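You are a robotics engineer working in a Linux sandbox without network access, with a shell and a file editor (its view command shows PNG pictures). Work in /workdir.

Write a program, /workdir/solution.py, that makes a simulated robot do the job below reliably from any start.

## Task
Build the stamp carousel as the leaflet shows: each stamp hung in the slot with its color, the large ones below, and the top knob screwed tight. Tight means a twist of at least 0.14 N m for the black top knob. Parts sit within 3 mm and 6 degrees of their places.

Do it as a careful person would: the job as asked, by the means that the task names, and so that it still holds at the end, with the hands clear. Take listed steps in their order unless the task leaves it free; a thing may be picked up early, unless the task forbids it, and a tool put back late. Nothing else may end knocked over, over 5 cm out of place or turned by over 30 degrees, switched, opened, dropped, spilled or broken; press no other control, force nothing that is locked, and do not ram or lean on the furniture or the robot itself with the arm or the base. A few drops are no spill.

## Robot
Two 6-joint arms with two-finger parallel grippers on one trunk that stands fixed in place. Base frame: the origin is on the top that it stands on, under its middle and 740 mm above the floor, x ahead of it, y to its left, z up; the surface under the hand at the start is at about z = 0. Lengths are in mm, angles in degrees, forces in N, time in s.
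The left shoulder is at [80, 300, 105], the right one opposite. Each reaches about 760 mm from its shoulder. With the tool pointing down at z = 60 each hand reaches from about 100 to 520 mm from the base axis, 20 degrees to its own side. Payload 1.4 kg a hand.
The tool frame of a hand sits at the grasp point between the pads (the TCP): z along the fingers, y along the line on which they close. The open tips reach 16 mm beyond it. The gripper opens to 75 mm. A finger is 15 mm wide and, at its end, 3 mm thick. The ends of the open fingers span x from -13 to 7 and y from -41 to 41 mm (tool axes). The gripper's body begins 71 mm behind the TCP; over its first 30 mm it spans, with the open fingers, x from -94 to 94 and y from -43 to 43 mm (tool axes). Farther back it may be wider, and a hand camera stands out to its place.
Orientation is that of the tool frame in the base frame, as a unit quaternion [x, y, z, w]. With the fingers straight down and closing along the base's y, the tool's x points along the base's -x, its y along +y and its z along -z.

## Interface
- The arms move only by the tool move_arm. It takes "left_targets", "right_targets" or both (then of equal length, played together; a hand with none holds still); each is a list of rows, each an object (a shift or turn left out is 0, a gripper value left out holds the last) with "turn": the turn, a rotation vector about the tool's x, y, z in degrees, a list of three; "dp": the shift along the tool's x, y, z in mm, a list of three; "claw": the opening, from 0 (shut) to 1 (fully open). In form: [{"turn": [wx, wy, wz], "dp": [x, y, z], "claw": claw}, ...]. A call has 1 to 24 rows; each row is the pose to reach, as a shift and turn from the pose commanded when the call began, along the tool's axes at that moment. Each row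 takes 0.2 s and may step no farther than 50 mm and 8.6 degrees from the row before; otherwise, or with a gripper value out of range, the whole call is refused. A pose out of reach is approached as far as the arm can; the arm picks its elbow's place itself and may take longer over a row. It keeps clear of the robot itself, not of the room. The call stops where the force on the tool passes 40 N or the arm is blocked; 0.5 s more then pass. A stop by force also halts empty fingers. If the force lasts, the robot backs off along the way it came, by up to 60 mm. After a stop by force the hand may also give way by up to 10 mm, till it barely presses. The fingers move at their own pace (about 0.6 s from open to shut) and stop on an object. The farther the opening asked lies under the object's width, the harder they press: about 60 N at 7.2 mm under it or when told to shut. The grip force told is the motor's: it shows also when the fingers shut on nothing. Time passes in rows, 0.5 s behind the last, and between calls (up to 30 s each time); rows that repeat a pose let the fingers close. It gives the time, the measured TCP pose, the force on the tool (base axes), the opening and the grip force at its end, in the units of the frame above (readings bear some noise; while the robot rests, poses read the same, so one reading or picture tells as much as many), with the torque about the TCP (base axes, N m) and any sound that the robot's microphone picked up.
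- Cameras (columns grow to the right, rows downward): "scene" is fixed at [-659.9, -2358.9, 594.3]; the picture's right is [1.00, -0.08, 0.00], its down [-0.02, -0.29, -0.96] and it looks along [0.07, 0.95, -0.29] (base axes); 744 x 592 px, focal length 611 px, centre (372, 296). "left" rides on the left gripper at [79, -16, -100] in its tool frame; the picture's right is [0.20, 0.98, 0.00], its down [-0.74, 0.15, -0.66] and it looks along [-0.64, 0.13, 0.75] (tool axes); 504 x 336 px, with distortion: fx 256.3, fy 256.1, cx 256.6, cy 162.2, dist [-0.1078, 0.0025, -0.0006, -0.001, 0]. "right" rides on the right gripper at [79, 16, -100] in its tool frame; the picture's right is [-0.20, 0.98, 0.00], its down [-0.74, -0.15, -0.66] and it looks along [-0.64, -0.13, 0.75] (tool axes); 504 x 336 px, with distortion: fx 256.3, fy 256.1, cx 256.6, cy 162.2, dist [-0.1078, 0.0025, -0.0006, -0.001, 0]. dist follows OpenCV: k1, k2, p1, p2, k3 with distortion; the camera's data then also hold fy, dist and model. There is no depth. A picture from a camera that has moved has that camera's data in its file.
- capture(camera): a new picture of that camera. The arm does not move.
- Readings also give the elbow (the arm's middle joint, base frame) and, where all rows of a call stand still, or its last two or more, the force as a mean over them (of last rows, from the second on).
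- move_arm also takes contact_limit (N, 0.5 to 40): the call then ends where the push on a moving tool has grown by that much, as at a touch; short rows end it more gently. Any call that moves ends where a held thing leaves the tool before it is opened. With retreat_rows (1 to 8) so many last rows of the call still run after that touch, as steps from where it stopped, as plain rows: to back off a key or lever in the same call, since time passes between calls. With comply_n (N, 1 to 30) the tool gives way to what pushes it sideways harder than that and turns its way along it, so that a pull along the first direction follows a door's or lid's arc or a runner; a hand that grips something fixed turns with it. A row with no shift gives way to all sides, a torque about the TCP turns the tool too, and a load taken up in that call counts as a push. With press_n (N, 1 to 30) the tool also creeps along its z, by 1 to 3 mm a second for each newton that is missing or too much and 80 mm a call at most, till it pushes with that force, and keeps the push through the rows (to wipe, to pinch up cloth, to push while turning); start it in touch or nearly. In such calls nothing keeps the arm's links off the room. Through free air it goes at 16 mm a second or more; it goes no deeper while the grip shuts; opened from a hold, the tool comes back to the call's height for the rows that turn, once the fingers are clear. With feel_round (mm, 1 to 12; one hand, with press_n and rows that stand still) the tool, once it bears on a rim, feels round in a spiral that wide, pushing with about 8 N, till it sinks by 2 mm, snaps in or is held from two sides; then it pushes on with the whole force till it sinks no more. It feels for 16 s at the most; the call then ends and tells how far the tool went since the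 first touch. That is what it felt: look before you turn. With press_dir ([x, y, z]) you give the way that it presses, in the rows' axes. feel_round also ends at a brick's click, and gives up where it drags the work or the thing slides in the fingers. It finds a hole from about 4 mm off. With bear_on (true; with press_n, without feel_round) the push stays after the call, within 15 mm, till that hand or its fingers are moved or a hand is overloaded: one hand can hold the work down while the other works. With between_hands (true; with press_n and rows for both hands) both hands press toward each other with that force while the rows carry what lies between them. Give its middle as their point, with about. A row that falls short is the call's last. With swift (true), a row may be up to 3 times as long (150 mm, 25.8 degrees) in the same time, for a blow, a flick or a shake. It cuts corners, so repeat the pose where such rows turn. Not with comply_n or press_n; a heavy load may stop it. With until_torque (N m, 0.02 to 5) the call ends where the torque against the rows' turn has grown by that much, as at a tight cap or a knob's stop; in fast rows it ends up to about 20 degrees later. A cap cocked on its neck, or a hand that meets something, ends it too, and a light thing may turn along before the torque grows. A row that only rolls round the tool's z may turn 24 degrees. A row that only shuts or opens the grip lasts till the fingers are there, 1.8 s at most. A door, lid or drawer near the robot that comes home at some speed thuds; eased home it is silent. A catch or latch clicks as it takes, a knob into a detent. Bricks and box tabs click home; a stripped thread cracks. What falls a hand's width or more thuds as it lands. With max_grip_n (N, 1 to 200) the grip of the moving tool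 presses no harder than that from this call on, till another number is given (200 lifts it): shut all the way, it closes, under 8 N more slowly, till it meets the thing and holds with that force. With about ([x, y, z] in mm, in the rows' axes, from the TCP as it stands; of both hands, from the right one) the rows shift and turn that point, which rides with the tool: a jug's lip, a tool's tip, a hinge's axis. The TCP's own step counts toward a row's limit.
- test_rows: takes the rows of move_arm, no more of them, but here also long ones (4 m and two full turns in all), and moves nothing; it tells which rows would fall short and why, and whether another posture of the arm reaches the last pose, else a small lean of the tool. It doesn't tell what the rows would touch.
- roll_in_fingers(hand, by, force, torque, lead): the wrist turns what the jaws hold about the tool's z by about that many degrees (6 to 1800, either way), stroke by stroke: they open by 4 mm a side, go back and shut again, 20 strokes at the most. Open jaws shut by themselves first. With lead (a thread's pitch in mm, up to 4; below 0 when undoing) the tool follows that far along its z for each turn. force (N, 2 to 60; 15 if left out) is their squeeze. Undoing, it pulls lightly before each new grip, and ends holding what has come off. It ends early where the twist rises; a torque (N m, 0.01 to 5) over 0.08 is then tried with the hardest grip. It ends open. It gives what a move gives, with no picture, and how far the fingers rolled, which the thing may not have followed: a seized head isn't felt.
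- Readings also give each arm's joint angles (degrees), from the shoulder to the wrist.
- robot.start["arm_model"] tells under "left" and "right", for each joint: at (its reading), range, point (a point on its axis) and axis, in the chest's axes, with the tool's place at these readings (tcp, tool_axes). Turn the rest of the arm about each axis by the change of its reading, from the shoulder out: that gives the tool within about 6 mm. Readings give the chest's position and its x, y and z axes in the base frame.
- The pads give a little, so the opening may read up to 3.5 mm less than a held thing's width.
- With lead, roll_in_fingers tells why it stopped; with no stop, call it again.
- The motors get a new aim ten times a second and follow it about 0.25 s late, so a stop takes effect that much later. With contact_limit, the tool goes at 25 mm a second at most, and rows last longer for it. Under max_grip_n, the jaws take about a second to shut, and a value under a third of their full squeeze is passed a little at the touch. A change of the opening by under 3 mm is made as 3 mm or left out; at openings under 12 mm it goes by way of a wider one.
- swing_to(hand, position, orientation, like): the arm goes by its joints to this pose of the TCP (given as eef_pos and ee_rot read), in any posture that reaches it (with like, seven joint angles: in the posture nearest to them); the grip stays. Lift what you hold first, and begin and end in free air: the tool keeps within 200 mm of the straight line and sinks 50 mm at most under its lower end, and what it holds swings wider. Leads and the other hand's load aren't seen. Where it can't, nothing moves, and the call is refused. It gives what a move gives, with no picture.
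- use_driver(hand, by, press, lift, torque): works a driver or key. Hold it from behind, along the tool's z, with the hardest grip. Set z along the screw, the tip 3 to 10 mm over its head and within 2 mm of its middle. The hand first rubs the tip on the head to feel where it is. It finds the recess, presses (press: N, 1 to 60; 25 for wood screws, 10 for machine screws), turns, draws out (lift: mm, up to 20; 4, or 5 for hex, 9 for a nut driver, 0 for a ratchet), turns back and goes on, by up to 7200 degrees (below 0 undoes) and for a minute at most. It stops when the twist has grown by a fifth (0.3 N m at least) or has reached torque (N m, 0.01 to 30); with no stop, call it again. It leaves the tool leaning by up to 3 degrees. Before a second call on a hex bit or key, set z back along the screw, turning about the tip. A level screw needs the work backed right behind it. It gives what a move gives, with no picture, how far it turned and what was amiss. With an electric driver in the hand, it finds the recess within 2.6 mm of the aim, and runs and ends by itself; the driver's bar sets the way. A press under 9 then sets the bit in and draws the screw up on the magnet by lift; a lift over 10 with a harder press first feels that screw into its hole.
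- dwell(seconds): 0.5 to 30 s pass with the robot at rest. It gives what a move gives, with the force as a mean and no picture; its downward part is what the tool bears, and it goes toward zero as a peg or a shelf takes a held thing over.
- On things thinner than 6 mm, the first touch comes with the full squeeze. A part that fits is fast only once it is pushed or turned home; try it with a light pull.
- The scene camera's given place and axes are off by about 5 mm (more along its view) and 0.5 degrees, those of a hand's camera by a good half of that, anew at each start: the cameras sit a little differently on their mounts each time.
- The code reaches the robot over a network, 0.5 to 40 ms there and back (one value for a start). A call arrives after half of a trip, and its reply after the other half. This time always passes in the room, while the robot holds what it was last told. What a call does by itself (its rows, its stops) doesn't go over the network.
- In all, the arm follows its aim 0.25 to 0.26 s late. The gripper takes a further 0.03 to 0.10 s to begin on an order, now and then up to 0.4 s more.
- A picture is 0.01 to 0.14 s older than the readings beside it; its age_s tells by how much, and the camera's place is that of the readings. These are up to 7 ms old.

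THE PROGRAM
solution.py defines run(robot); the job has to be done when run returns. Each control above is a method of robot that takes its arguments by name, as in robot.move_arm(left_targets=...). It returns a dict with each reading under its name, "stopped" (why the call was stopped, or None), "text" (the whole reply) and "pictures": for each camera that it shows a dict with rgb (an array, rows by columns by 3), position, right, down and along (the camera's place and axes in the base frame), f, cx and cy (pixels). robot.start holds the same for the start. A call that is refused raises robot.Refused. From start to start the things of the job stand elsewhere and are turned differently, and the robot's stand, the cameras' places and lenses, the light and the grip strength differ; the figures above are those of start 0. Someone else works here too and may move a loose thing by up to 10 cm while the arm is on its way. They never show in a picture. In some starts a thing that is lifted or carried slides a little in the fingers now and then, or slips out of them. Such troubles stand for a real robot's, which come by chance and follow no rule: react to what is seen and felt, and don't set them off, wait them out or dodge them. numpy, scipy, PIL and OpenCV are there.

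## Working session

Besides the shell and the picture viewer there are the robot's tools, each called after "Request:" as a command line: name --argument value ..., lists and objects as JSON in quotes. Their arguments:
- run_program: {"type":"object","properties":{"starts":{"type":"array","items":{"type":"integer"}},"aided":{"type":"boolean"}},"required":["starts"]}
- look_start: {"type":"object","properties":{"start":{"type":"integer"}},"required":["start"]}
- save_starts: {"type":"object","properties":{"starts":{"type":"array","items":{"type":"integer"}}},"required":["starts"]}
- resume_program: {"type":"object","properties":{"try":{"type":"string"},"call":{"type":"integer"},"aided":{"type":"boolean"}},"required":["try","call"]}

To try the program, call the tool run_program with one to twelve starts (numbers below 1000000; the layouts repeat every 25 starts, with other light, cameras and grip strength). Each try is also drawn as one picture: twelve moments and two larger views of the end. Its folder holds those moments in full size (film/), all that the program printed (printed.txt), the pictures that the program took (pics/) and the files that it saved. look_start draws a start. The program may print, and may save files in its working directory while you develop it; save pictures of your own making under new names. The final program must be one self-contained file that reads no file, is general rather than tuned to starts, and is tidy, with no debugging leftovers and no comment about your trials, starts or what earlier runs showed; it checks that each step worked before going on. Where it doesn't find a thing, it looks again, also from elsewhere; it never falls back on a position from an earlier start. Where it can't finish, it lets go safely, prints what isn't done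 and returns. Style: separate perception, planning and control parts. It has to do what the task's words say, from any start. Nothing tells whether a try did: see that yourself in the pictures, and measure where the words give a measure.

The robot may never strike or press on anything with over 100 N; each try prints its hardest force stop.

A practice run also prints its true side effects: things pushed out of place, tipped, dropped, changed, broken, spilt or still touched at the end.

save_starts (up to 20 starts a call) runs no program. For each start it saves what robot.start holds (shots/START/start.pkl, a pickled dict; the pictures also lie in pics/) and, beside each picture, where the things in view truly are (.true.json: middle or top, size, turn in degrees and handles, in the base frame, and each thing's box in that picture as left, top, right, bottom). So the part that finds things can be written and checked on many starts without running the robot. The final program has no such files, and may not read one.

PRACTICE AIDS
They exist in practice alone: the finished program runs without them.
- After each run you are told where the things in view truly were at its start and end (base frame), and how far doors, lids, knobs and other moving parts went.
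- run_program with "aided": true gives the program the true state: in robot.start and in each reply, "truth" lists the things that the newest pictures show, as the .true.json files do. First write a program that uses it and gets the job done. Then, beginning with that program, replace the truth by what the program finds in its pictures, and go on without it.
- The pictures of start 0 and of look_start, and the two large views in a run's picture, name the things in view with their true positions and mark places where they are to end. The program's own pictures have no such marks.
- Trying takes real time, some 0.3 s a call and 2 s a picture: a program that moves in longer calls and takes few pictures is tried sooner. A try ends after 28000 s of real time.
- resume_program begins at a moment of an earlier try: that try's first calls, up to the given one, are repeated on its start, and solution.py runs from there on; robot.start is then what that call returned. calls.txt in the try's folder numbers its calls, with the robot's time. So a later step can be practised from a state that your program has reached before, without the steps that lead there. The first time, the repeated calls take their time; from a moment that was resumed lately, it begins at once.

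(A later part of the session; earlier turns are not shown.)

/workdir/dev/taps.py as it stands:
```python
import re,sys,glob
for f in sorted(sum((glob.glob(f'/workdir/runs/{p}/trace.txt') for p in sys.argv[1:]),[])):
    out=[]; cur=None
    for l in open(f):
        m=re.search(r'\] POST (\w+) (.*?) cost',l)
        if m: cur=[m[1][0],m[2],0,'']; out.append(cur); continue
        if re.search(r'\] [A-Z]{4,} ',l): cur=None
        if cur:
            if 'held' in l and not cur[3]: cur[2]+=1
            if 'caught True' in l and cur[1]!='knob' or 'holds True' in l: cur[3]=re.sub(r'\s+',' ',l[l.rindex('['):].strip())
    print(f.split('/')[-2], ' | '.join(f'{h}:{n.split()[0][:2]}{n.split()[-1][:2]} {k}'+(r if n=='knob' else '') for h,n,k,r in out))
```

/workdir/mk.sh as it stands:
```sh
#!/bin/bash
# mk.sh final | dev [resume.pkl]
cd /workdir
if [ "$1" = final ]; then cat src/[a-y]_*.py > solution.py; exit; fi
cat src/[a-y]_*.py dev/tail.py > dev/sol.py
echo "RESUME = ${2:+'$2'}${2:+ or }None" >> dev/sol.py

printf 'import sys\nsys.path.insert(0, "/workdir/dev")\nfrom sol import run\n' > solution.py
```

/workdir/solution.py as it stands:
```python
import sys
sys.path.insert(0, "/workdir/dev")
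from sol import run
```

```bash
cd /workdir; cat src/e_map.py src/f_find.py src/g_space.py
```

```text
# ======================================================================================
# Perception: one map of the table and the errors of both arms, from all that was seen
# ======================================================================================

class Place:
    """Where a part rested for a while: its x, y and yaw are refined as it is seen."""

    def __init__(self, pose, rest=np.eye(4)):
        level = pose @ inverse(rest)
        self.values, self.rest = np.r_[level[:2, 3], yaw_of(level)], rest

    @property
    def pose(self):
        return standing(*self.values[:2], 0, self.values[2]) @ self.rest


class Attached:
    """Where a part is that rides on something else with a pose: a hand, the post or a wheel."""

    def __init__(self, base, offset):
        self.base, self.offset = base, offset

    @property
    def pose(self):
        return self.base.pose @ self.offset


class Sighting:
    """The fit of a part at a place in one picture."""

    FLOOR = np.diag(np.square([0.3, 0.3, 0.3, 0.12, 0.12, 0.12]))

    def __init__(self, view, fit, place):
        self.model, self.joints, self.sense = view.model, view.joints, view.sense
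        self.back, self.pull, self.place, self.rest = inverse(fit.pose), fit.pull, place, place.rest
        spread = np.linalg.inv(0.25 * fit.information + 1e-4 * np.eye(6)) + self.FLOOR
        self.scale = np.linalg.inv(np.linalg.cholesky(spread))


class Map:
    def __init__(self):
        self.models = {hand: ArmModel(hand) for hand in SIDES}
        self.sightings = []

    def knows(self, model):
        """Whether this arm's camera has seen enough to tell how the arm truly stands."""
        return len({tuple(sighting.joints) for sighting in self.sightings if sighting.model is model}) >= 3

    @staticmethod
    def _misses(model, sightings):
        """How far each sighting lies from the map, in units of its own uncertainty, and the
        slopes of that by the model's errors and by the place's values."""
        joints, senses, backs, pulls, scales, rests, values = map(np.array, zip(*[
            (one.joints, one.sense, one.back, one.pull, one.scale, one.rest, one.place.values) for one in sightings]))

        def misses(errors, values):
            cameras = ArmModel(model.hand, errors).camera(joints, senses)
            seen = inverse(cameras) @ standing(values[:, 0], values[:, 1], 0, values[:, 2]) @ rests
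            return np.einsum("nij,nj->ni", scales, to_twist(backs @ seen) - pulls)

        now = misses(model.errors, values)
        nudged = [misses(model.errors + row[:-3], values + row[-3:]) for row in 0.001 * np.eye(len(model.errors) + 3)]
        return now, np.moveaxis(nudged - now, 0, -1) / 0.001

    def adjust(self, tolerances=(3,)):
        """Refines places and arm models; sightings far beyond the tolerance count for little."""
        places = list(dict.fromkeys(sighting.place for sighting in self.sightings))
        count = len(ArmModel.USUAL)
        index = {place: 2 * count + 3 * number + np.arange(3) for number, place in enumerate(places)}
        firmness = np.r_[np.tile(ArmModel.SPREAD, 2) ** -2.0, np.full(3 * len(places), 1e-4)]
        for tolerance in tolerances:
            normal, moment = np.diag(firmness), np.zeros(len(firmness))
            for first, model in zip((0, count), self.models.values()):
                moment[first:first + count] = (ArmModel.USUAL - model.errors) / ArmModel.SPREAD ** 2
                own = [sighting for sighting in self.sightings if sighting.model is model]
                for sighting, miss, slope in zip(own, *self._misses(model, own)) if own else ():
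                    used = np.r_[first:first + count, index[sighting.place]]
                    weight = 1 / (1 + miss @ miss / tolerance ** 2)
                    normal[np.ix_(used, used)] += weight * slope.T @ slope
                    moment[used] -= weight * slope.T @ miss
            step = np.linalg.solve(normal, moment)
            for first, model in zip((0, count), self.models.values()):
                model.revise(model.errors + step[first:first + count])
            for place in places:
                place.values = place.values + step[index[place]]


# ======================================================================================
# Perception: searching pictures for parts and reading their colors
# ======================================================================================

def table_grid(x, y, step):
    """Points (rows x columns x 3) on the table between these bounds."""
    return np.stack(np.meshgrid(np.arange(*x, step), np.arange(*y, step), [0.0], indexing="ij"), -1)[:, :, 0]


def peaks(grid, merit, apart, least):
    """The grid's points where the merit is the highest within so many steps, best first."""
    merit = merit.astype(np.float32)
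    top = (merit >= cv2.dilate(merit, np.ones((2 * apart + 1,) * 2))) & (merit > least)
    return grid[top][np.argsort(-merit[top])]


def disc_sums(values, weights, radius):
    """Over a disc around each cell: the weighted sum, the weights' sum and the area."""
    disc = cv2.getStructuringElement(cv2.MORPH_ELLIPSE, (2 * int(radius) + 1,) * 2).astype(np.float32)
    return np.array([cv2.filter2D(np.float32(cells), -1, disc, borderType=cv2.BORDER_CONSTANT)
                     for cells in (values * weights, weights)] + [np.full(values.shape, disc.sum())])


def find_wheel(view, kind, grid):
    """The best fit of a wheel anywhere on the table, even if the camera's place is known badly."""
    radius, slots = WHEELS[kind]
    cells = radius / (grid[1, 0, 0] - grid[0, 0, 0])
    pixels, distance = view.locate(grid)
    shade, shown = np.log(view.sample(pixels)[..., 2] + 10), view.shows(pixels) & (distance < 750)
    disc = disc_sums(shade, shown, cells)
    rim = disc_sums(shade, shown, 1.25 * cells) - disc
    contrast = disc[0] / np.maximum(disc[1], 1) - rim[0] / np.maximum(rim[1], 1)
    angles, fits = np.arange(0, 360, 2.5), []
    for spot in peaks(grid, contrast * (disc[1] > 0.55 * disc[2]) * (rim[1] > 0.4 * rim[2]), int(cells), 0.22)[:2]:
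        pixels = view.locate(spot + direction(angles) * [[[radius - DOT_INSET]], [[radius - 12]]])[0]
        shade, shown = view.sample(pixels).min(-1), view.shows(pixels)
        wave = np.sum(shown * (np.median(shade) - shade) * np.exp(1j * slots * angles * RAD))
        pose = inverse(view.pose) @ standing(*spot, np.angle(wave, deg=True) / slots)
        fits.append(fit_shape(view, SHAPES[kind], pose, (15, 15, 25, 4, 4, 6), (9, 7, 5, 3, 2, 1.5)))
    return max((fit for fit in fits if fit.support > 0.8 and fit.samples > 120), key=lambda fit: fit.support,
               default=None)


def blob_spots(views, grid, height, radius):
    """Places over which the pictures show a patch unlike what lies this far around it, best first."""
    total, weight = np.zeros((2,) + grid.shape[:2])
    for view in views:
        pixels, distance = view.locate(grid + height * UP)
        near = view.shows(pixels, border=8) & (distance < 700)
        pixels, distance = pixels[near], distance[near]
        stretch = np.sqrt(1 + np.sum(((pixels - view.centre) / view.focal) ** 2, 1))
        around = pixels + circle(radius, count=8)[:, None, :2] * (view.focal[0] * stretch / distance)[:, None]
        soft = cv2.GaussianBlur(np.log(view.rgb + 10), (0, 0), 0.075 * radius)
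        contrast = np.sort(np.linalg.norm(view.sample(around, soft) - view.sample(pixels, soft), axis=-1), 0)[2]
        trust = np.minimum(1, (400 / distance) ** 2)
        total[near] += trust * contrast / (contrast + 0.4)
        weight[near] += trust
    return peaks(grid, cv2.GaussianBlur(total / (weight + 0.5), (0, 0), 0.06 * radius), int(radius / 4), 0.12)


def align(views, shape, poses, reach):
    """Of these poses, each shifted over the table by up to reach, the one that best meets edges."""
    shifts = box(*[np.linspace(-reach, reach, int(reach) + 1)] * 2, [0])
    total, weight = np.zeros((2, len(poses), len(shifts)))
    for view in views:
        back = inverse(view.pose)
        for number, pose in enumerate(poses):
            line = outline(view, shape, back @ pose, spacing=3)
            if len(line.points) > 10:
                middle = apply(back @ pose, line.points).mean(0)
                pixels = line.pixels + (view.project(middle + shifts @ back[:3, :3].T) - view.project(middle))[:, None]
                step = np.clip(500 / middle[2], 1.2, 3) * line.normals
                contrast = np.linalg.norm(view.sample(pixels + step) - view.sample(pixels - step), axis=-1)
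                shown = view.shows(pixels)
                total[number] += np.sum(shown * contrast / (contrast + 25), 1)
                weight[number] += shown.sum(1)
    number, best = np.unravel_index(np.argmax(total / (weight + 10)), total.shape)
    return shifted(poses[number], shifts[best])


def trial(views, kind, spot, rest):
    """How well (0 to 1) the pictures agree on a part of this kind near the spot, and its place."""
    shape = SHAPES[kind]
    if lean_of(rest) > 45:
        pose = align(views, shape, standing(*spot, np.arange(0, 360, 12)) @ rest, 20)
        pose = align(views, shape, pose @ inverse(rest) @ standing(0, 0, 0, np.arange(-9, 10, 3)) @ rest, 4)
    else:
        pose = align(views, shape, [standing(*spot)], 30 if kind == "foot" else 14)
        if kind in STAMPS:
            pose = align(views, shape, pose @ standing(0, 0, 0, np.arange(0, 180, 15)), 4)
    slack, reaches = (4, (7, 5, 3, 2, 1.5)) if kind == "foot" else (1.5, (3, 2, 1.5))
    fits = [fit_shape(view, shape, inverse(view.pose) @ pose, (slack, slack, 1, 0.3, 0.3, 5), reaches, pivot=inverse(rest))
            for view in views]
    weights = np.minimum([fit.samples for fit in fits], 70)
    return weights @ [fit.support for fit in fits] / (weights.sum() + 8), Place(pose, rest)


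def sight_quality(view, cameras, points, border=22):
    """How well (0 to 1) each camera pose shows each point, with the lens and mask of this view."""
    local = apply(inverse(cameras), points)
    distance = np.linalg.norm(local, axis=-1)
    steep = (cameras[:, None, 2, 3] - points[:, 2]) / distance
    shown = view.shows(view.project(local), border) & (local[..., 2] > 20)
    return shown * np.minimum(1, (420 / distance) ** 2) * np.clip(steep / 0.6, 0, 1)


def patch_color(view, points, least=0.99):
    """The median color at points of the base frame; NaN if too few of them are shown."""
    pixels = view.locate(points)[0]
    shown = view.shows(pixels)
    return np.median(view.sample(pixels[shown]), 0) if shown.mean() >= least else np.full(3, np.nan)


def handle_color(view, kind, pose):
    radius, bottom = STAMPS[kind][2:]
    return patch_color(view, apply(pose, box(*[(-0.4 * radius, 0, 0.4 * radius)] * 2, (bottom + 5, bottom + 10))))


def dot_colors(view, kind, pose):
    """The colors of a wheel's dots, free of the cast that the white between them has."""
    radius, slots = WHEELS[kind]
    patch = circle(3.5, PLATE_TOP, 8, (radius - DOT_INSET, 0))
    colors = np.array([patch_color(view, apply(pose @ turn, patch))
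                       for turn in standing(0, 0, 0, np.arange(2 * slots) * 180 / slots)])
    whites = colors[1::2][np.isfinite(colors[1::2, 0])]
    return colors[::2] * 220 / (np.median(whites, 0) if len(whites) else np.nan)


def color_distances(colors, names):
    """How unlike each color is to each named one, whatever the brightness; 0 where none was seen."""
    both = np.vstack([colors, [COLORS[name] for name in names]])
    chroma = both - both.mean(1, keepdims=True)
    tints = chroma / (np.linalg.norm(chroma, axis=1) + 0.15 * both.max(1) + 3)[:, None]
    return np.nan_to_num(np.linalg.norm(tints[:len(colors), None] - tints[len(colors):], axis=2))


def median_color(colors):
    colors = np.reshape(colors, (-1, 3))
    colors = colors[np.isfinite(colors[:, 0])]
    return np.median(colors, 0) if len(colors) else np.full(3, np.nan)


def name_colors(colors, palette):
    """A different name of the palette for each color."""
    return [palette[index] for index in linear_sum_assignment(color_distances(colors, palette) ** 2)[1]]


def shows_block(view, shape, pose):
    """Whether enough of a stamp's block is in sight to tell how it is turned."""
    return bool(np.sum(outline(view, shape, pose).paints != "handle") >= 35)


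def label_evidence(view, kind, pose, shape):
    """Above 0 if the picture shows the label on the block's -y side or bare wood on its +y side.
    The label is bluer than the wood of the block's top, and its print makes it uneven."""
    half_length, half_width = STAMPS[kind][:2]
    local = inverse(view.pose) @ pose
    eye = inverse(local)[:3, 3]

    def colors(points, above, margin):
        clear = view.without([apply(local, solid.points) for solid in shape.solids if solid.points[0, 2] > above], margin)
        pixels = view.project(apply(local, points))
        return view.sample(pixels)[clear.shows(pixels)] + 1

    along = np.linspace(-0.75, 0.75, 15) * half_length
    face = colors(box(along, [np.sign(eye[1]) * half_width], np.linspace(6, 11, 5)), FLARE_TOP, 0)
    top = colors(box(1.1 * along, np.linspace(-0.7, 0.7, 5) * half_width, [BLOCK_TOP]), RUBBER_TOP, 1)
    if len(face) < 45:
        return 0.0
    blueness = [np.log(part[:, 2].sum() / part[:, 0].sum()) if len(part) > 14 else -0.62 for part in (face, top)]
    likeness = blueness[0] - 0.4 * blueness[1] + 0.6 * np.log(face.sum(1) + 7).std() + 0.29
    pixels_high = abs(unit(eye)[1]) * 10 * view.focal[0] / np.linalg.norm(eye)
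    return -np.sign(eye[1]) * np.clip(likeness, -0.25, 0.25) * 0.7 * np.clip(pixels_high - 1.6, 0, 6) ** 2


# ======================================================================================
# Planning: free space, routes and places to look from
# ======================================================================================

def balls(points, radius):
    return np.concatenate([points, np.broadcast_to(radius, points.shape[:-1])[..., None]], -1)


def hand_balls(hand, opening):
    """The fingers, gripper and camera as balls (x, y, z, radius) in the tool's frame."""
    pieces = [balls(box(np.linspace(-83, -3, 6), np.linspace(-40, 40, 6), [-73]), 12),
              balls(box((-69, -44, -19), (-26, 0, 26), [-102]), 27),
              balls(np.array([[22, 0, -116], [42, -5, -116], [62, -10, -116]]) * [1, SIDES[hand], 1], 14),
              balls(np.array([[87, -17 * SIDES[hand], -110]]), 27)]
    for z in (14.5, 9, 2, -7, -18, -31, -45, -54):
        back, radius = np.interp(z, FINGER[:, 0], FINGER[:, 1]), np.interp(z, FINGER[:, 0], FINGER[:, 2]) / 2
        x = np.linspace(back + radius, FINGER_EDGE - radius, int((FINGER_EDGE - back) / (6 + radius)) + 1)
        pieces.append(balls(box(x, np.array([-1, 1]) * (opening / 2 + radius), [z]), radius))
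    return np.concatenate(pieces)


def arm_balls(points):
    """Balls along the arm from the middle of the upper arm to the wrist."""
    shares = np.array([[3, 3, 0, 0], [1.5, 4.5, 0, 0], [0, 6, 0, 0], [0, 5, 1, 0], [0, 4, 2, 0], [0, 3, 3, 0],
                       [0, 2, 4, 0], [0, 1, 5, 0], [0, 0, 6, 0], [0, 0, 3, 3], [0, 0, 0, 6]]) / 6
    return balls(shares @ points, 46)


def own_room(joints, hand):
    """The room between a hand and the base plates and upper arms, its own and the parked arm's.
    The robot stops the hand well short of them, at a room of about 7."""
    spheres = np.array([(-56, 0, -59, 67), (82, -18.5 * SIDES[hand], -120, 19), (-4.5, 52, -61, 20), (-4.5, -52, -61, 20),
                        (1, 41, -5, 13.5), (1, -41, -5, 13.5)])
    points, tools = links(joints)
    centres = apply(tools, spheres[:, :3])
    other = next(other for other in SIDES if other != hand)
    plate, across, room = box([2], (-71, 71), [46]), (arm_base(other) - arm_base(hand))[:3, 3], []
    for start, end, radius in ((*plate, 37.5), (points[:, None, 0], points[:, None, 1], 46),
                               (*plate + across, 47), (*links(parked(other))[0][:2] + across, 52)):
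        share = np.clip(np.sum((centres - start) * (end - start), -1) / np.sum((end - start) ** 2, -1), 0, 1)
        room.append(np.linalg.norm(centres - start - share[..., None] * (end - start), axis=-1) - spheres[:, 3] - radius)
    return 7 + np.min(room, (0, 2)) / 2


@dataclass
class Bench:
    """The bounds of the work: its sides, the leaflets that lean back from a line in front and end
    on the left, and the edge beyond which other work lies flat on the table to the right."""
    sides: tuple
    front: float = 540.0
    leaflets_end: float = np.inf
    other_work: float = -np.inf

    def room(self, x, y, z):
        ahead = np.maximum(0.88 * (self.front + 0.5 * z - x), y - self.leaflets_end)
        beside = np.minimum(y - self.sides[0], self.sides[1] - y)
        return np.minimum(np.minimum(ahead, beside), np.maximum(y - self.other_work, z - 32))


class Space:
    """What an arm has to keep clear of: upright columns, the robot's body, the bench's bounds and a floor."""

    FAR, TIP_GRACE = 30.0, 11.0

    def __init__(self, model, columns, bench, floor=0.0):
        self.model, self.bench, self.floor = model, bench, floor
        self.columns = np.array(columns, np.float32)

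    def around(self, spheres):
        """The clearance, up to FAR, of each set of balls in a stack."""
        x, y, z, radius = np.moveaxis(spheres.astype(np.float32), -1, 0)
        free = np.minimum((np.minimum(self.bench.room(x, y, z), body_room(x, y, z)) - radius).min(-1), self.FAR)
        low = np.stack([(axis - radius).min(-1) for axis in (x, y, z)], -1)[:, None] - self.FAR
        high = np.stack([(axis + radius).max(-1) for axis in (x, y, z)], -1)[:, None] + self.FAR
        cx, cy, size, bottom, top = self.columns.T
        close = np.all((low < np.c_[cx + size, cy + size, top]) & (high > np.c_[cx - size, cy - size, bottom]), -1)
        for index in np.flatnonzero(close.any(0)):
            near = close[:, index]
            beside = np.hypot(x[near] - cx[index], y[near] - cy[index]) - size[index]
            beyond = np.maximum(bottom[index] - z[near], z[near] - top[index])
            distance = np.hypot(np.maximum(beside, 0), np.maximum(beyond, 0))
            distance += np.minimum(np.maximum(beside, beyond), 0) - radius[near]
            free[near] = np.minimum(free[near], distance.min(-1))
        return free

    def rooms(self, joints, opening, load=None):
        """For each setting of the joints: the room around the arm and the points that it carries,
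        and their height. The fingertips count as higher than they are, as they have to reach down."""
        free, height = np.full((2, len(joints)), -99.0)
        local = hand_balls(self.model.hand, opening)
        valid = np.flatnonzero(joint_room(joints) > 0.5)
        for some in np.split(valid, np.arange(500, len(valid), 500)) if len(valid) else ():
            points, tools = self.model.links(joints[some])
            hand = balls(apply(tools, local[:, :3]), local[:, 3])
            height[some] = np.min(hand[..., 2] - local[:, 3] + self.TIP_GRACE * (local[:, 2] > -10), -1)
            free[some] = np.min([self.around(hand), self.around(arm_balls(points)),
                                 own_room(joints[some], self.model.hand)], 0)
            if load is not None:
                carried = apply(tools, load)
                height[some] = np.minimum(height[some], carried[..., 2].min(-1))
                free[some] = np.minimum(free[some], self.around(balls(carried, 0)))
        return free, height

    def clearance(self, joints, opening):
        free, height = self.rooms(joints, opening)
        return np.minimum(free, height - self.floor)

    def costs(self, tools, opening):
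        """For each sequence of tool poses: how awkward it is, and infinity where it is not possible."""
        joints = self.model.joints(tools)
        room = joint_ease(joints).min(-1)
        free = np.zeros(room.shape)
        free[room > 3] = self.clearance(joints[room > 3].reshape(-1, 6), opening).reshape(-1, tools.shape[-3]).min(1)
        costs = 7 * np.clip(1 - room / 15, 0, 1) ** 4 + 4 * np.clip(1 - free / 14, 0, 1) ** 2
        costs += np.sum((abs(joints[..., 4:]).max(-2) / [80, 160]) ** 2, -1)
        return np.where(free > 3, costs, np.inf)


def joint_ease(joints):
    """The joints' room to their limits, where a stretched elbow counts as a limit too."""
    return np.minimum(joint_room(joints), np.nan_to_num((joints[..., 2] - FOREARM_BEND) ** 2 / 60, nan=-90))


def joint_line(start, goal):
    return np.linspace(start, goal, int(abs(goal - start) @ JOINT_LEVERS / 22) + 2)


def find_route(space, start, goal, opening, load=None, margin=22.0):
    """A clear path of the joints, or None. Trees grow from both ends, mostly upward, until they meet."""
    tightest, lowest = space.rooms(np.array([start, goal]), opening, load)
    places = links(np.array([start, goal]))[1][:, :3, 3]

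    def farthest(a, b):
        """How far the line from a to b is clear. Near the ends, room and height need only grow."""
        line = joint_line(a, b)[1:]
        away = np.linalg.norm(links(line)[1][:, None, :3, 3] - places, axis=2)
        free, height = space.rooms(line, opening, load)
        clear = ((free >= np.minimum(margin, (tightest - 1.5 + 0.15 * away).min(1)))
                 & (height >= np.minimum(space.floor + margin, (lowest - 3 + 0.2 * away).min(1))))
        return b if clear.all() else line[clear.argmin() - 2] if clear.argmin() > 1 else None

    def grow(branches, target):
        branch = min(branches, key=lambda branch: np.linalg.norm((branch[-1] - target) * JOINT_LEVERS))
        tip = farthest(branch[-1], target)
        if tip is not None:
            branches.append(branch + [tip])
        return tip

    def shortened(stops):
        stops = [a + (b - a) * share for a, b in zip(stops, stops[1:]) for share in (0, 0.33, 0.67)] + [goal]
        path, at = [start], 0
        while at < len(stops) - 1:
            at = next((to for to in range(len(stops) - 1, at, -1) if farthest(stops[at], stops[to]) is stops[to]), at + 1)
            path.extend(joint_line(path[-1], stops[at])[1:])
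        return np.array(path[1:])

    chance, trees = np.random.default_rng(0), ([[start]], [[goal]])
    if farthest(start, goal) is goal:
        return joint_line(start, goal)[1:]
    for attempt in range(200):
        side = attempt % 2
        target = trees[side][chance.integers(len(trees[side]))][-1] + chance.uniform(8, 40) * chance.normal(
            [0, -0.7, -0.2, -0.3, 0, 0], [0.6, 0.6, 0.7, 0.6, 0.3, 0.4])
        tip = grow(trees[side], np.clip(target, JOINT_LOW + 4, JOINT_HIGH - 4))
        if tip is not None and grow(trees[1 - side], tip) is tip:
            return shortened(trees[0][-1] + trees[1][-1][-2::-1])
    return None


def high_lookouts():
    """Settings of the joints that hold the hand above the tallest thing of the kit."""
    raised = solve_joints(np.array([tool_pose((reach, 0, 265), 0, tilt)
                                    for reach, tilt in ((230, 29), (310, 29), (390, 33), (470, 47))]))
    turns = [(swivel, 0, 0, 0, sway, roll) for swivel in range(-90, 91, 15) for sway in (-25, 0, 25)
             for roll in (-110, -60, 0, 60, 110)]
    return (raised[:, None] + np.array(turns)).reshape(-1, 6)


def choose_lookouts(space, view, points, need, most):
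    """Lookouts that together show each point as often as is needed, and the need that is left."""
    settings = high_lookouts()
    settings = settings[space.clearance(settings, SHUT) > 22]
    quality = sight_quality(view, space.model.camera(settings), points)
    chosen = []
    while len(chosen) < most and len(settings):
        gains = np.minimum(quality, need).sum(1)
        best = gains.argmax()
        if gains[best] < 0.015 * len(points):
            break
        chosen.append(settings[best])
        need = np.maximum(need - quality[best], 0)
        quality[abs(settings - settings[best]).max(1) < 28] = 0
    return sorted(chosen, key=lambda joints: (joints[5], joints[0])), need
```

```bash
cd /workdir; ./mk.sh dev; cd dev; python3 -c "import sol"; rm -f trace.txt; ls EXP UNTIL VERBOSE DROP 2>&1 | head -4
```

```text
ls: cannot access 'EXP': No such file or directory
ls: cannot access 'UNTIL': No such file or directory
ls: cannot access 'VERBOSE': No such file or directory
ls: cannot access 'DROP': No such file or directory
```

Request:
run_program --starts '[228,229,231,232,236,247]' --aided true

```text
start 228: the program ran to its end; ended at 2168 s after 1061 calls; force stops 0; side effects: none; picture: runs/046_start228/film.png
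truly, at the start (base frame, mm): long wooden sleeve middle [462.0, 149.0, 33.0], turned 68.0 degrees; large stamp wheel middle [424.0, 380.0, 15.0], turned -82.0 degrees; large blue stamp middle [204.0, 440.0, 32.0], turned 66.0 degrees; large yellow stamp middle [301.0, 26.0, 32.0], turned -92.0 degrees; large purple stamp middle [105.0, 473.0, 32.0], turned -73.0 degrees; large green stamp middle [164.0, 152.0, 32.0], turned 4.0 degrees; large pink stamp middle [274.0, 565.0, 32.0], turned 101.0 degrees; large teal stamp middle [214.0, 81.0, 32.0], turned -81.0 degrees; large orange stamp middle [183.0, 330.0, 32.0], turned 102.0 degrees; short wooden sleeve middle [221.0, 10.0, 23.0], turned -107.0 degrees; small stamp wheel middle [415.0, -24.0, 15.0], turned 82.0 degrees; small orange stamp middle [315.0, -164.0, 29.0], turned 161.0 degrees; small green stamp middle [110.0, -44.0, 29.0], turned -28.0 degrees; small red stamp middle [150.0, 23.0, 29.0], turned -152.0 degrees; small blue stamp middle [416.0, -177.0, 29.0], turned 11.0 degrees; small yellow stamp middle [453.0, 237.0, 29.0], turned -151.0 degrees
truly, at the end (base frame, mm): long wooden sleeve middle [335.0, 141.0, 51.0], turned 113.0 degrees; large stamp wheel middle [335.0, 141.0, 98.0], turned -151.0 degrees; large red stamp middle [275.0, 108.0, 75.0], turned -61.0 degrees; large blue stamp middle [316.0, 73.0, 75.0], turned -16.0 degrees; large yellow stamp middle [370.0, 79.0, 75.0], turned 31.0 degrees; large pink stamp middle [355.0, 207.0, 75.0], turned 164.0 degrees; large teal stamp middle [301.0, 201.0, 75.0], turned -151.0 degrees; large orange stamp middle [269.0, 159.0, 75.0], turned -107.0 degrees; small stamp wheel middle [334.0, 141.0, 173.0], turned 173.0 degrees; small black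 stamp middle [282.0, 148.0, 153.0], turned -98.0 degrees; small orange stamp middle [303.0, 101.0, 153.0], turned -37.0 degrees; small green stamp middle [355.0, 94.0, 153.0], turned 20.0 degrees; small red stamp middle [386.0, 134.0, 153.0], turned 84.0 degrees; small blue stamp middle [365.0, 183.0, 153.0], turned 142.0 degrees; small yellow stamp middle [314.0, 188.0, 153.0], turned -157.0 degrees; brass collar middle [334.0, 141.0, 192.0], turned -62.0 degrees
Trying again: stopped in row 5 (left hand): the held thing left the tool; the commanded pose is now the measured one.
Trying again: the large wheel is not where it was.
Trying again: the large yellow stamp is not where it was.
Trying again: row 5 (row 5: the arm would meet the robot's body; short by 3.0 mm and 0.0 degrees).
Trying again: row 5 (row 5: the arm would meet the robot's body; short by 4.0 mm and 0.0 degrees).
Trying again: the slot of the large blue stamp is elsewhere.
The carousel is built and its knob is tight.
VERDICT ?brass collar ?black top knob -1/0.5/bl0 -1/0.2/bl4 1/0.5/re3 2/1.2/ye2 -1/-1.6/or7 0/-1.0/te6 0/-1.5/re0 0/0.6/bl1 0/1.1/gr4 !small yellow stamp 84/101.4/ye5 0/-1.4/or1 0/-1.0/pi5 -3/-0.5/gr2 0/-0.4/pu3
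calls 1061 pics 230 clock 2168 real 1271 cpu 110

start 229: the program ran to its end; ended at 1764 s after 856 calls; force stops 0; side effects: none; picture: runs/046_start229/film.png
truly, at the start (base frame, mm): long wooden sleeve middle [462.0, -169.0, 33.0], turned 41.0 degrees; large stamp wheel middle [421.0, 36.0, 15.0], turned 179.0 degrees; large red stamp middle [288.0, -16.0, 32.0], turned -158.0 degrees; large blue stamp middle [205.0, 187.0, 32.0], turned 130.0 degrees; large yellow stamp middle [472.0, 219.0, 32.0], turned 43.0 degrees; large green stamp middle [127.0, -124.0, 32.0], turned -118.0 degrees; large pink stamp middle [370.0, 310.0, 32.0], turned 166.0 degrees; large teal stamp middle [196.0, 100.0, 32.0], turned 152.0 degrees; short wooden sleeve middle [244.0, -234.0, 23.0], turned -19.0 degrees; small stamp wheel middle [402.0, -424.0, 15.0], turned 90.0 degrees; small black stamp middle [208.0, -412.0, 29.0], turned 29.0 degrees; small orange stamp middle [195.0, -229.0, 29.0], turned 113.0 degrees; small green stamp middle [170.0, -367.0, 29.0], turned 18.0 degrees; small blue stamp middle [227.0, -331.0, 29.0], turned 176.0 degrees; small yellow stamp middle [400.0, -309.0, 29.0], turned -18.0 degrees; brass collar middle [481.0, -100.0, 4.0], turned -100.0 degrees
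truly, at the end (base frame, mm): long wooden sleeve middle [332.0, -160.0, 51.0], turned 31.0 degrees; large stamp wheel middle [332.0, -160.0, 98.0], turned 85.0 degrees; large red stamp middle [338.0, -90.0, 75.0], turned 175.0 degrees; large blue stamp middle [288.0, -107.0, 75.0], turned -139.0 degrees; large yellow stamp middle [263.0, -154.0, 75.0], turned -95.0 degrees; large purple stamp middle [280.0, -205.0, 75.0], turned -50.0 degrees; large green stamp middle [327.0, -229.0, 75.0], turned -5.0 degrees; large pink stamp middle [378.0, -214.0, 75.0], turned 41.0 degrees; large teal stamp middle [402.0, -166.0, 75.0], turned 85.0 degrees; large orange stamp middle [386.0, -116.0, 75.0], turned 130.0 degrees; short wooden sleeve middle [332.0, -160.0, 136.0], turned -75.0 degrees; small stamp wheel middle [331.0, -160.0, 173.0], turned -6.0 degrees; small black stamp middle [382.0, -166.0, 153.0], turned 84.0 degrees; small orange stamp middle [361.0, -118.0, 153.0], turned 143.0 degrees; small green stamp middle [310.0, -113.0, 153.0], turned -157.0 degrees; small red stamp middle [280.0, -155.0, 153.0], turned -96.0 degrees
Trying again: row 7 (row 7: the arm would meet the robot's body; short by 3.0 mm and 0.0 degrees).
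The carousel is built and its knob is tight.
VERDICT !brass collar [ 149.   60. -188.] !black top knob [-214.   118.  -196.5] 1/-1.1/bl1 0/0.3/te6 0/-0.8/re3 0/-0.6/bl0 0/-0.7/bl4 0/-1.2/pu3 0/0.3/re0 0/-0.3/or7 0/-0.8/gr4 1/0.9/pi5 !small yellow stamp 162/63.0/ye0 -1/-0.4/or1 -1/-0.5/gr2 0/-0.7/ye2
calls 856 pics 180 clock 1764 real 1041 cpu 76

start 231: the program ran to its end; ended at 2003 s after 1019 calls; force stops 0; side effects: none; picture: runs/046_start231/film.png
truly, at the start (base frame, mm): long wooden sleeve middle [389.0, -147.0, 33.0], turned -24.0 degrees; large stamp wheel middle [454.0, 260.0, 15.0], turned -80.0 degrees; large red stamp middle [286.0, 144.0, 32.0], turned 24.0 degrees; large blue stamp middle [277.0, 347.0, 32.0], turned 88.0 degrees; large purple stamp middle [188.0, 199.0, 32.0], turned 134.0 degrees; large green stamp middle [417.0, 412.0, 32.0], turned 13.0 degrees; large pink stamp middle [180.0, 258.0, 32.0], turned 84.0 degrees; large orange stamp middle [215.0, 81.0, 32.0], turned -63.0 degrees; short wooden sleeve middle [460.0, 92.0, 23.0], turned 71.0 degrees; small stamp wheel middle [454.0, -294.0, 15.0], turned -5.0 degrees; small black stamp middle [226.0, -165.0, 29.0], turned 141.0 degrees; small orange stamp middle [486.0, -47.0, 29.0], turned -144.0 degrees; small green stamp middle [140.0, -298.0, 29.0], turned -172.0 degrees; small red stamp middle [279.0, -108.0, 29.0], turned 112.0 degrees; small blue stamp middle [159.0, -49.0, 29.0], turned -54.0 degrees; small yellow stamp middle [340.0, -104.0, 29.0], turned -54.0 degrees
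truly, at the end (base frame, mm): large stamp wheel middle [334.0, -8.0, 98.0], turned 87.0 degrees; large red stamp middle [338.0, 61.0, 75.0], turned 177.0 degrees; large blue stamp middle [288.0, 44.0, 75.0], turned -138.0 degrees; large yellow stamp middle [265.0, -4.0, 75.0], turned -94.0 degrees; large purple stamp middle [282.0, -56.0, 75.0], turned -48.0 degrees; large green stamp middle [331.0, -77.0, 75.0], turned -4.0 degrees; large pink stamp middle [381.0, -60.0, 75.0], turned 41.0 degrees; large teal stamp middle [403.0, -11.0, 75.0], turned 87.0 degrees; small stamp wheel middle [335.0, -7.0, 173.0], turned 105.0 degrees; small black stamp middle [321.0, 42.0, 153.0], turned -164.0 degrees; small orange stamp middle [286.0, 7.0, 153.0], turned -105.0 degrees; small green stamp middle [297.0, -45.0, 153.0], turned -45.0 degrees; small red stamp middle [348.0, -57.0, 153.0], turned 15.0 degrees; small blue stamp middle [384.0, -21.0, 153.0], turned 76.0 degrees; small yellow stamp middle [370.0, 29.0, 153.0], turned 135.0 degrees; brass collar middle [334.0, -7.0, 192.0], turned 20.0 degrees
Trying again: the large green stamp faces another way.
Trying again: the large green stamp faces another way.
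The carousel is built and its knob is tight.
VERDICT 1/-1.0/bl0 0/-0.3/re3 1/-1.0/bl4 0/0.8/pu3 0/-0.6/bl1 0/1.7/gr2 0/-0.9/re0 0/-1.8/ye5 -1/-0.9/gr4 1/0.0/or7 0/-1.0/te6 -1/-0.9/ye2 0/-1.0/or1 -1/0.1/pi5
calls 1019 pics 214 clock 2003 real 1207 cpu 108

start 232: the program ran to its end; ended at 1738 s after 859 calls; force stops 0; side effects: none; picture: runs/046_start232/film.png
truly, at the start (base frame, mm): long wooden sleeve middle [513.0, 421.0, 33.0], turned 117.0 degrees; large stamp wheel middle [407.0, 865.0, 15.0], turned 88.0 degrees; large red stamp middle [365.0, 667.0, 32.0], turned -15.0 degrees; large blue stamp middle [156.0, 401.0, 32.0], turned 75.0 degrees; large yellow stamp middle [218.0, 611.0, 32.0], turned -89.0 degrees; large purple stamp middle [67.0, 616.0, 32.0], turned 124.0 degrees; large green stamp middle [72.0, 744.0, 32.0], turned -13.0 degrees; large pink stamp middle [285.0, 593.0, 32.0], turned -148.0 degrees; large teal stamp middle [365.0, 540.0, 32.0], turned -120.0 degrees; large orange stamp middle [215.0, 475.0, 32.0], turned 100.0 degrees; short wooden sleeve middle [431.0, 680.0, 23.0], turned -49.0 degrees; small stamp wheel middle [328.0, 275.0, 15.0], turned -89.0 degrees; small black stamp middle [153.0, 179.0, 29.0], turned -65.0 degrees; small orange stamp middle [359.0, 140.0, 29.0], turned -162.0 degrees; small green stamp middle [190.0, 319.0, 29.0], turned -11.0 degrees; small red stamp middle [510.0, 377.0, 29.0], turned 81.0 degrees
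truly, at the end (base frame, mm): long wooden sleeve middle [333.0, 440.0, 51.0], turned 98.0 degrees; large stamp wheel middle [333.0, 440.0, 98.0], turned -73.0 degrees; large red stamp middle [353.0, 374.0, 75.0], turned 17.0 degrees; large blue stamp middle [394.0, 407.0, 75.0], turned 62.0 degrees; large yellow stamp middle [400.0, 460.0, 75.0], turned 107.0 degrees; large teal stamp middle [266.0, 421.0, 75.0], turned -73.0 degrees; large orange stamp middle [300.0, 379.0, 75.0], turned -27.0 degrees; short wooden sleeve middle [333.0, 440.0, 136.0], turned -1.0 degrees; small stamp wheel middle [333.0, 440.0, 173.0], turned 140.0 degrees; small black stamp middle [294.0, 473.0, 153.0], turned -130.0 degrees; small orange stamp middle [285.0, 421.0, 153.0], turned -71.0 degrees; small green stamp middle [323.0, 389.0, 153.0], turned -10.0 degrees; small red stamp middle [372.0, 407.0, 153.0], turned 49.0 degrees; small blue stamp middle [381.0, 457.0, 153.0], turned 110.0 degrees; small yellow stamp middle [342.0, 491.0, 153.0], turned 171.0 degrees; brass collar middle [333.0, 440.0, 192.0], turned 166.0 degrees
The carousel is built and its knob is tight.
VERDICT ?black top knob 0/-0.9/bl0 0/-1.1/bl4 1/-0.7/gr4 1/-0.6/or7 1/-0.2/ye5 0/-0.0/gr2 0/-1.1/pi5 0/-1.0/re0 0/-0.1/ye2 -2/-0.2/pu3 0/-0.4/te6 -1/-0.9/re3 -1/-0.4/or1 0/-0.6/bl1
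calls 859 pics 186 clock 1738 real 1037 cpu 73

start 236: the program ran to its end; ended at 1705 s after 859 calls; force stops 0; side effects: none; picture: runs/046_start236/film.png
truly, at the start (base frame, mm): long wooden sleeve middle [504.0, -325.0, 33.0], turned 65.0 degrees; large stamp wheel middle [421.0, 55.0, 15.0], turned -50.0 degrees; large purple stamp middle [339.0, 261.0, 32.0], turned 158.0 degrees; large green stamp middle [410.0, 248.0, 32.0], turned -102.0 degrees; large pink stamp middle [65.0, -153.0, 32.0], turned 63.0 degrees; large teal stamp middle [229.0, 264.0, 32.0], turned 41.0 degrees; large orange stamp middle [169.0, -183.0, 32.0], turned -150.0 degrees; short wooden sleeve middle [360.0, -290.0, 23.0], turned -120.0 degrees; small stamp wheel middle [422.0, -456.0, 15.0], turned -175.0 degrees; small black stamp middle [158.0, -392.0, 29.0], turned 109.0 degrees; small orange stamp middle [264.0, -371.0, 29.0], turned -71.0 degrees; small green stamp middle [233.0, -187.0, 29.0], turned 92.0 degrees; small red stamp middle [132.0, -324.0, 29.0], turned -164.0 degrees; small blue stamp middle [230.0, -51.0, 29.0], turned 34.0 degrees; small yellow stamp middle [272.0, -279.0, 29.0], turned -169.0 degrees; brass collar middle [438.0, -128.0, 4.0], turned 126.0 degrees
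truly, at the end (base frame, mm): long wooden sleeve middle [334.0, -160.0, 51.0], turned 70.0 degrees; large stamp wheel middle [333.0, -160.0, 98.0], turned -174.0 degrees; large red stamp middle [264.0, -167.0, 75.0], turned -84.0 degrees; large blue stamp middle [290.0, -214.0, 75.0], turned -39.0 degrees; large yellow stamp middle [340.0, -230.0, 75.0], turned 6.0 degrees; large purple stamp middle [387.0, -203.0, 75.0], turned 51.0 degrees; large green stamp middle [402.0, -153.0, 75.0], turned 96.0 degrees; large teal stamp middle [325.0, -91.0, 75.0], turned -173.0 degrees; large orange stamp middle [279.0, -116.0, 75.0], turned -128.0 degrees; short wooden sleeve middle [333.0, -160.0, 136.0], turned -179.0 degrees; small stamp wheel middle [334.0, -160.0, 173.0], turned 139.0 degrees; small black stamp middle [295.0, -126.0, 153.0], turned -132.0 degrees; small orange stamp middle [285.0, -177.0, 153.0], turned -72.0 degrees; small green stamp middle [325.0, -210.0, 153.0], turned -10.0 degrees; small red stamp middle [372.0, -194.0, 153.0], turned 50.0 degrees; small blue stamp middle [382.0, -143.0, 153.0], turned 109.0 degrees
Trying again: row 8 (row 8: the arm would meet the robot's body; short by 4.0 mm and 0.0 degrees).
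The carousel is built and its knob is tight.
VERDICT !black top knob [ 147.  -111.  -196.5] 0/-1.1/bl4 0/-0.6/re0 0/-1.0/bl1 1/-1.0/re3 0/-1.0/pu3 0/0.3/ye2 0/-0.3/pi5 1/-0.5/te6 -1/-0.3/bl0 1/-0.3/or7 1/-1.2/gr2 -1/-0.1/or1 0/-0.4/ye5 0/-0.6/gr4
calls 859 pics 185 clock 1705 real 1025 cpu 89

start 247: the program ran to its end; ended at 2316 s after 1171 calls; force stops 0; side effects: none; picture: runs/046_start247/film.png
truly, at the start (base frame, mm): long wooden sleeve middle [491.0, 51.0, 33.0], turned -157.0 degrees; large stamp wheel middle [450.0, 475.0, 15.0], turned -70.0 degrees; large red stamp middle [175.0, 524.0, 32.0], turned -144.0 degrees; large blue stamp middle [292.0, 466.0, 32.0], turned -36.0 degrees; large yellow stamp middle [286.0, 585.0, 32.0], turned -124.0 degrees; large purple stamp middle [217.0, 455.0, 32.0], turned -14.0 degrees; large green stamp middle [295.0, 359.0, 32.0], turned 84.0 degrees; large pink stamp middle [238.0, 526.0, 32.0], turned 14.0 degrees; large orange stamp middle [24.0, 443.0, 32.0], turned 106.0 degrees; short wooden sleeve middle [305.0, 118.0, 23.0], turned 164.0 degrees; small stamp wheel middle [363.0, -8.0, 15.0], turned 178.0 degrees; small black stamp middle [142.0, 171.0, 29.0], turned -150.0 degrees; small orange stamp middle [501.0, 285.0, 29.0], turned -116.0 degrees; small green stamp middle [154.0, 374.0, 29.0], turned 96.0 degrees; small blue stamp middle [445.0, 263.0, 29.0], turned 71.0 degrees; small yellow stamp middle [451.0, 105.0, 29.0], turned -142.0 degrees
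truly, at the end (base frame, mm): long wooden sleeve middle [335.0, 240.0, 51.0], turned -135.0 degrees; large stamp wheel middle [334.0, 240.0, 98.0], turned -95.0 degrees; large red stamp middle [328.0, 171.0, 75.0], turned -6.0 degrees; large blue stamp middle [378.0, 187.0, 75.0], turned 40.0 degrees; large yellow stamp middle [403.0, 233.0, 75.0], turned 84.0 degrees; large purple stamp middle [387.0, 285.0, 75.0], turned 128.0 degrees; large green stamp middle [340.0, 310.0, 75.0], turned 177.0 degrees; large pink stamp middle [289.0, 293.0, 75.0], turned -139.0 degrees; large teal stamp middle [265.0, 247.0, 75.0], turned -95.0 degrees; large orange stamp middle [281.0, 195.0, 75.0], turned -50.0 degrees; short wooden sleeve middle [335.0, 241.0, 136.0], turned 137.0 degrees; small stamp wheel middle [334.0, 241.0, 173.0], turned 163.0 degrees; small black stamp middle [285.0, 255.0, 153.0], turned -107.0 degrees; small orange stamp middle [297.0, 206.0, 153.0], turned -47.0 degrees; small green stamp middle [346.0, 191.0, 153.0], turned 13.0 degrees; small red stamp middle [383.0, 227.0, 153.0], turned 72.0 degrees
Trying again: row 1 (row 1: the arm would meet the robot's body; short by 3.0 mm and 1.0 degrees).
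Trying again: the large pink stamp faces another way.
Trying again: row 7 (row 7: the arm would meet the robot's body; short by 3.0 mm and 0.0 degrees).
Trying again: row 2 (row 2: the arm would meet the robot's body; short by 9.0 mm and 1.0 degrees).
Trying again: row 1 (row 1: the arm would meet the robot's body; short by 5.0 mm and 1.0 degrees).
Trying again: row 7 (row 7: the arm would meet the robot's body; short by 3.0 mm and 0.0 degrees).
Trying again: row 3 (row 3: the arm would meet the robot's body; short by 5.0 mm and 0.0 degrees).
Trying again: row 5 (row 5: the arm would meet the robot's body; short by 3.0 mm and 0.0 degrees).
Trying again: the large orange stamp is not where it was.
Trying again: the small wheel is not where it was.
Trying again: the small green stamp is not where it was.
Trying again: row 2 (row 2: the arm would meet the robot's body; short by 4.0 mm and 0.0 degrees).
Trying again: the small green stamp is not where it was.
The carousel is built and its knob is tight.
VERDICT ?brass collar ?black top knob 0/-0.6/gr2 -1/-1.0/re3 0/-0.3/bl4 -2/-0.5/pu3 2/0.3/gr4 0/-1.1/bl1 !small yellow stamp 70/91.2/ye4 0/-1.0/bl0 0/-1.1/or1 -1/-0.7/re0 0/-0.6/te6 1/-0.5/pi5 -1/-0.6/ye2 0/-0.5/or7
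calls 1170 pics 262 clock 2316 real 1328 cpu 159
```

```bash
cd /workdir; python3 dev/taps.py '046*'; grep -n -B6 -A8 "left the tool; the comm" runs/046_start228/trace.txt | cut -c1-170 | head -40; grep -B5 -A3 "is elsewhere" runs/046_start228/trace.txt | cut -c1-170; grep -B4 -A1 "not where it was" runs/046_start247/trace.txt | cut -c1-170
```

```text
046_start228 l:losl 1 | l:lawh 1 | r:shsl 2 | r:smwh 1 | l:coco 2 | l:knkn 1[ 0.6 0.7 203.5]
046_start229 l:losl 2 | l:lawh 1 | r:shsl 1 | r:smwh 1 | r:coco 1 | r:knkn 1[ -0.7 0.5 204.9]
046_start231 r:losl 1 | l:lawh 1 | l:shsl 1 | r:smwh 1 | r:coco 1 | r:knkn 1[ -0.1 0.8 204.3]
046_start232 l:losl 1 | l:lawh 1 | l:shsl 1 | l:smwh 1 | l:coco 1 | l:knkn 1[ 0.7 -0. 203.1]
046_start236 r:losl 1 | r:lawh 1 | r:shsl 1 | r:smwh 1 | r:coco 1 | r:knkn 1[ 1.1 -0.3 203.4]
046_start247 l:losl 1 | l:lawh 2 | l:shsl 1 | l:smwh 1 | l:coco 1 | l:knkn 1[ 0.8 0. 203.6]
40-[182 p52 386s]   held True sup 0.94 n 103 x1 [-0.1  0.2  0.1 -0.1 -0.2  0.7] label 0.0 
41-[182 p52 386s]   release at [-0.7 -0.3 20.7]
42-[184 p53 387s]   threaded True sup 0.97 n 160 x1 [-1.2 -0.2 20.5]
43-[185 p53 390s] TAKE left large wheel cost 3.0 tilt 46 way 0 ang 0.0 [436.5 369.1   0. ]
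44-[189 p54 397s]   seen sup 0.98 n 242 x1 [-1.   1.8  0.6  0.   0.  -0. ] label 0.0
45-[191 p54 402s]   width 23.2
46:[192 p54 404s]    STOP stopped in row 5 (left hand): the held thing left the tool; the commanded pose is now the measured one
47-[193 p54 405s]   release at [ 99.1 239.8  64.8]
48:[195 p54 407s]   TROUBLE stopped in row 5 (left hand): the held thing left the tool; the commanded pose is now the measured one
49-[195 p54 407s] SEARCH large wheel
50-[195 p54 407s]   close look [441.1 371.8  20. ]
51-[198 p55 411s]   refind large wheel (np.float64(130.0), 0.66) True [-2.   2.4] -0 label 0.0 lean 0 0
52-[198 p55 411s] TAKE left large wheel cost 3.1 tilt 46 way 0 ang 0.0 [439.1 374.2   0. ]
53-[202 p56 418s]   seen sup 0.16 n 229 x1 False label 0.0
54-[202 p56 418s]   refind large wheel (125, 0.66) False [0. 0.] 0 label 0.0 lean 0 0
55-[202 p56 418s]   TROUBLE the large wheel is not where it was
56-[202 p56 418s] SEARCH large wheel
[387 p99 795s]   hung True sup 0.77 n 76 x4 [ 0.1  0.2  0.3 -0.1 -0.1  0.3] TRUE yaw -1 out 0.2
[389 p99 800s]   width 21.7
[394 p100 816s]   held True sup 0.86 n 175 x1 [   2.1    0.1    0.7    0.4    0.9 -179.9] label 0.5 yawerr 178 lean 0/1
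[394 p100 816s]   wheel True sup 0.93 n 166 x1 [-1.1  1.9 82.3] yaw 150.8 lean 1.9
[394 p100 816s]   slot [   4.   -35.4    8.7    0.     2.8 -178.6]
[395 p100 818s]   TROUBLE the slot of the large blue stamp is elsewhere
[395 p100 818s] TABLE left large blue stamp cost 5.1 tilt 33 way 0 ang 0.0 [245.  631.2   0. ]
[397 p101 824s]   held True sup 0.83 n 196 x1 [  0.   -0.1  -0.1   0.1   0.4 179.9] label 1.8 yawerr -1 lean 0/1
[399 p101 828s]   release at [-95.7 500.8   2.5]
[531 p136 1082s]   TROUBLE row 5 (row 5: the arm would meet the robot's body; short by 3.0 mm and 0.0 degrees)
[531 p136 1082s] TAKE left large orange stamp cost 9.2 tilt 46 way 0 ang 0.0 [ 38.2 442.7   0. ]
[535 p137 1090s]   seen sup 0.23 n 126 x10 False label 3.7
[535 p137 1090s]   refind large orange stamp (125, 0.66) False [0. 0.] 0 label 3.7 lean 0 0
[535 p137 1090s]   TROUBLE the large orange stamp is not where it was
[535 p137 1090s] SEARCH large orange stamp
--
[601 p152 1223s]   threaded True sup 0.96 n 134 x1 [ -1.   -1.6 113.2]
[602 p152 1226s] TAKE left small wheel cost 0.0 tilt 40 way 0 ang 0.0 [364.3 -16.3   0. ]
[606 p153 1233s]   seen sup 0.09 n 221 x1 False label 0.0
[606 p153 1233s]   refind small wheel (125, 0.66) False [0. 0.] 0 label 0.0 lean 0 0
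[606 p153 1233s]   TROUBLE the small wheel is not where it was
[606 p153 1233s] SEARCH small wheel
--
[706 p178 1404s]   hung True sup 0.80 n 157 x5 [-0.1  0.6  0.4 -0.5  0.7  1.6] TRUE yaw -1 out -1.9
[706 p178 1404s] TAKE left small green stamp cost 2.1 tilt 25 way 0 ang 0.0 [163.9 370.5   0. ]
[710 p179 1413s]   seen sup 0.11 n 144 x10 False label 0.3
[710 p179 1413s]   refind small green stamp (125, 0.66) False [0. 0.] 0 label 0.3 lean 0 0
[710 p179 1413s]   TROUBLE the small green stamp is not where it was
[710 p179 1413s] SEARCH small green stamp
--
[819 p204 1624s]   TROUBLE row 2 (row 2: the arm would meet the robot's body; short by 4.0 mm and 0.0 degrees)
[819 p204 1624s] TAKE left small green stamp cost 5.2 tilt 25 way 0 ang 0.0 [163.6 370.5   0. ]
[823 p205 1629s]   seen sup 0.00 n 148 x10 False label 0.0
[823 p205 1629s]   refind small green stamp (125, 0.66) False [0. 0.] 0 label 0.0 lean 0 0
[823 p205 1629s]   TROUBLE the small green stamp is not where it was
[823 p205 1629s] SEARCH small green stamp
```

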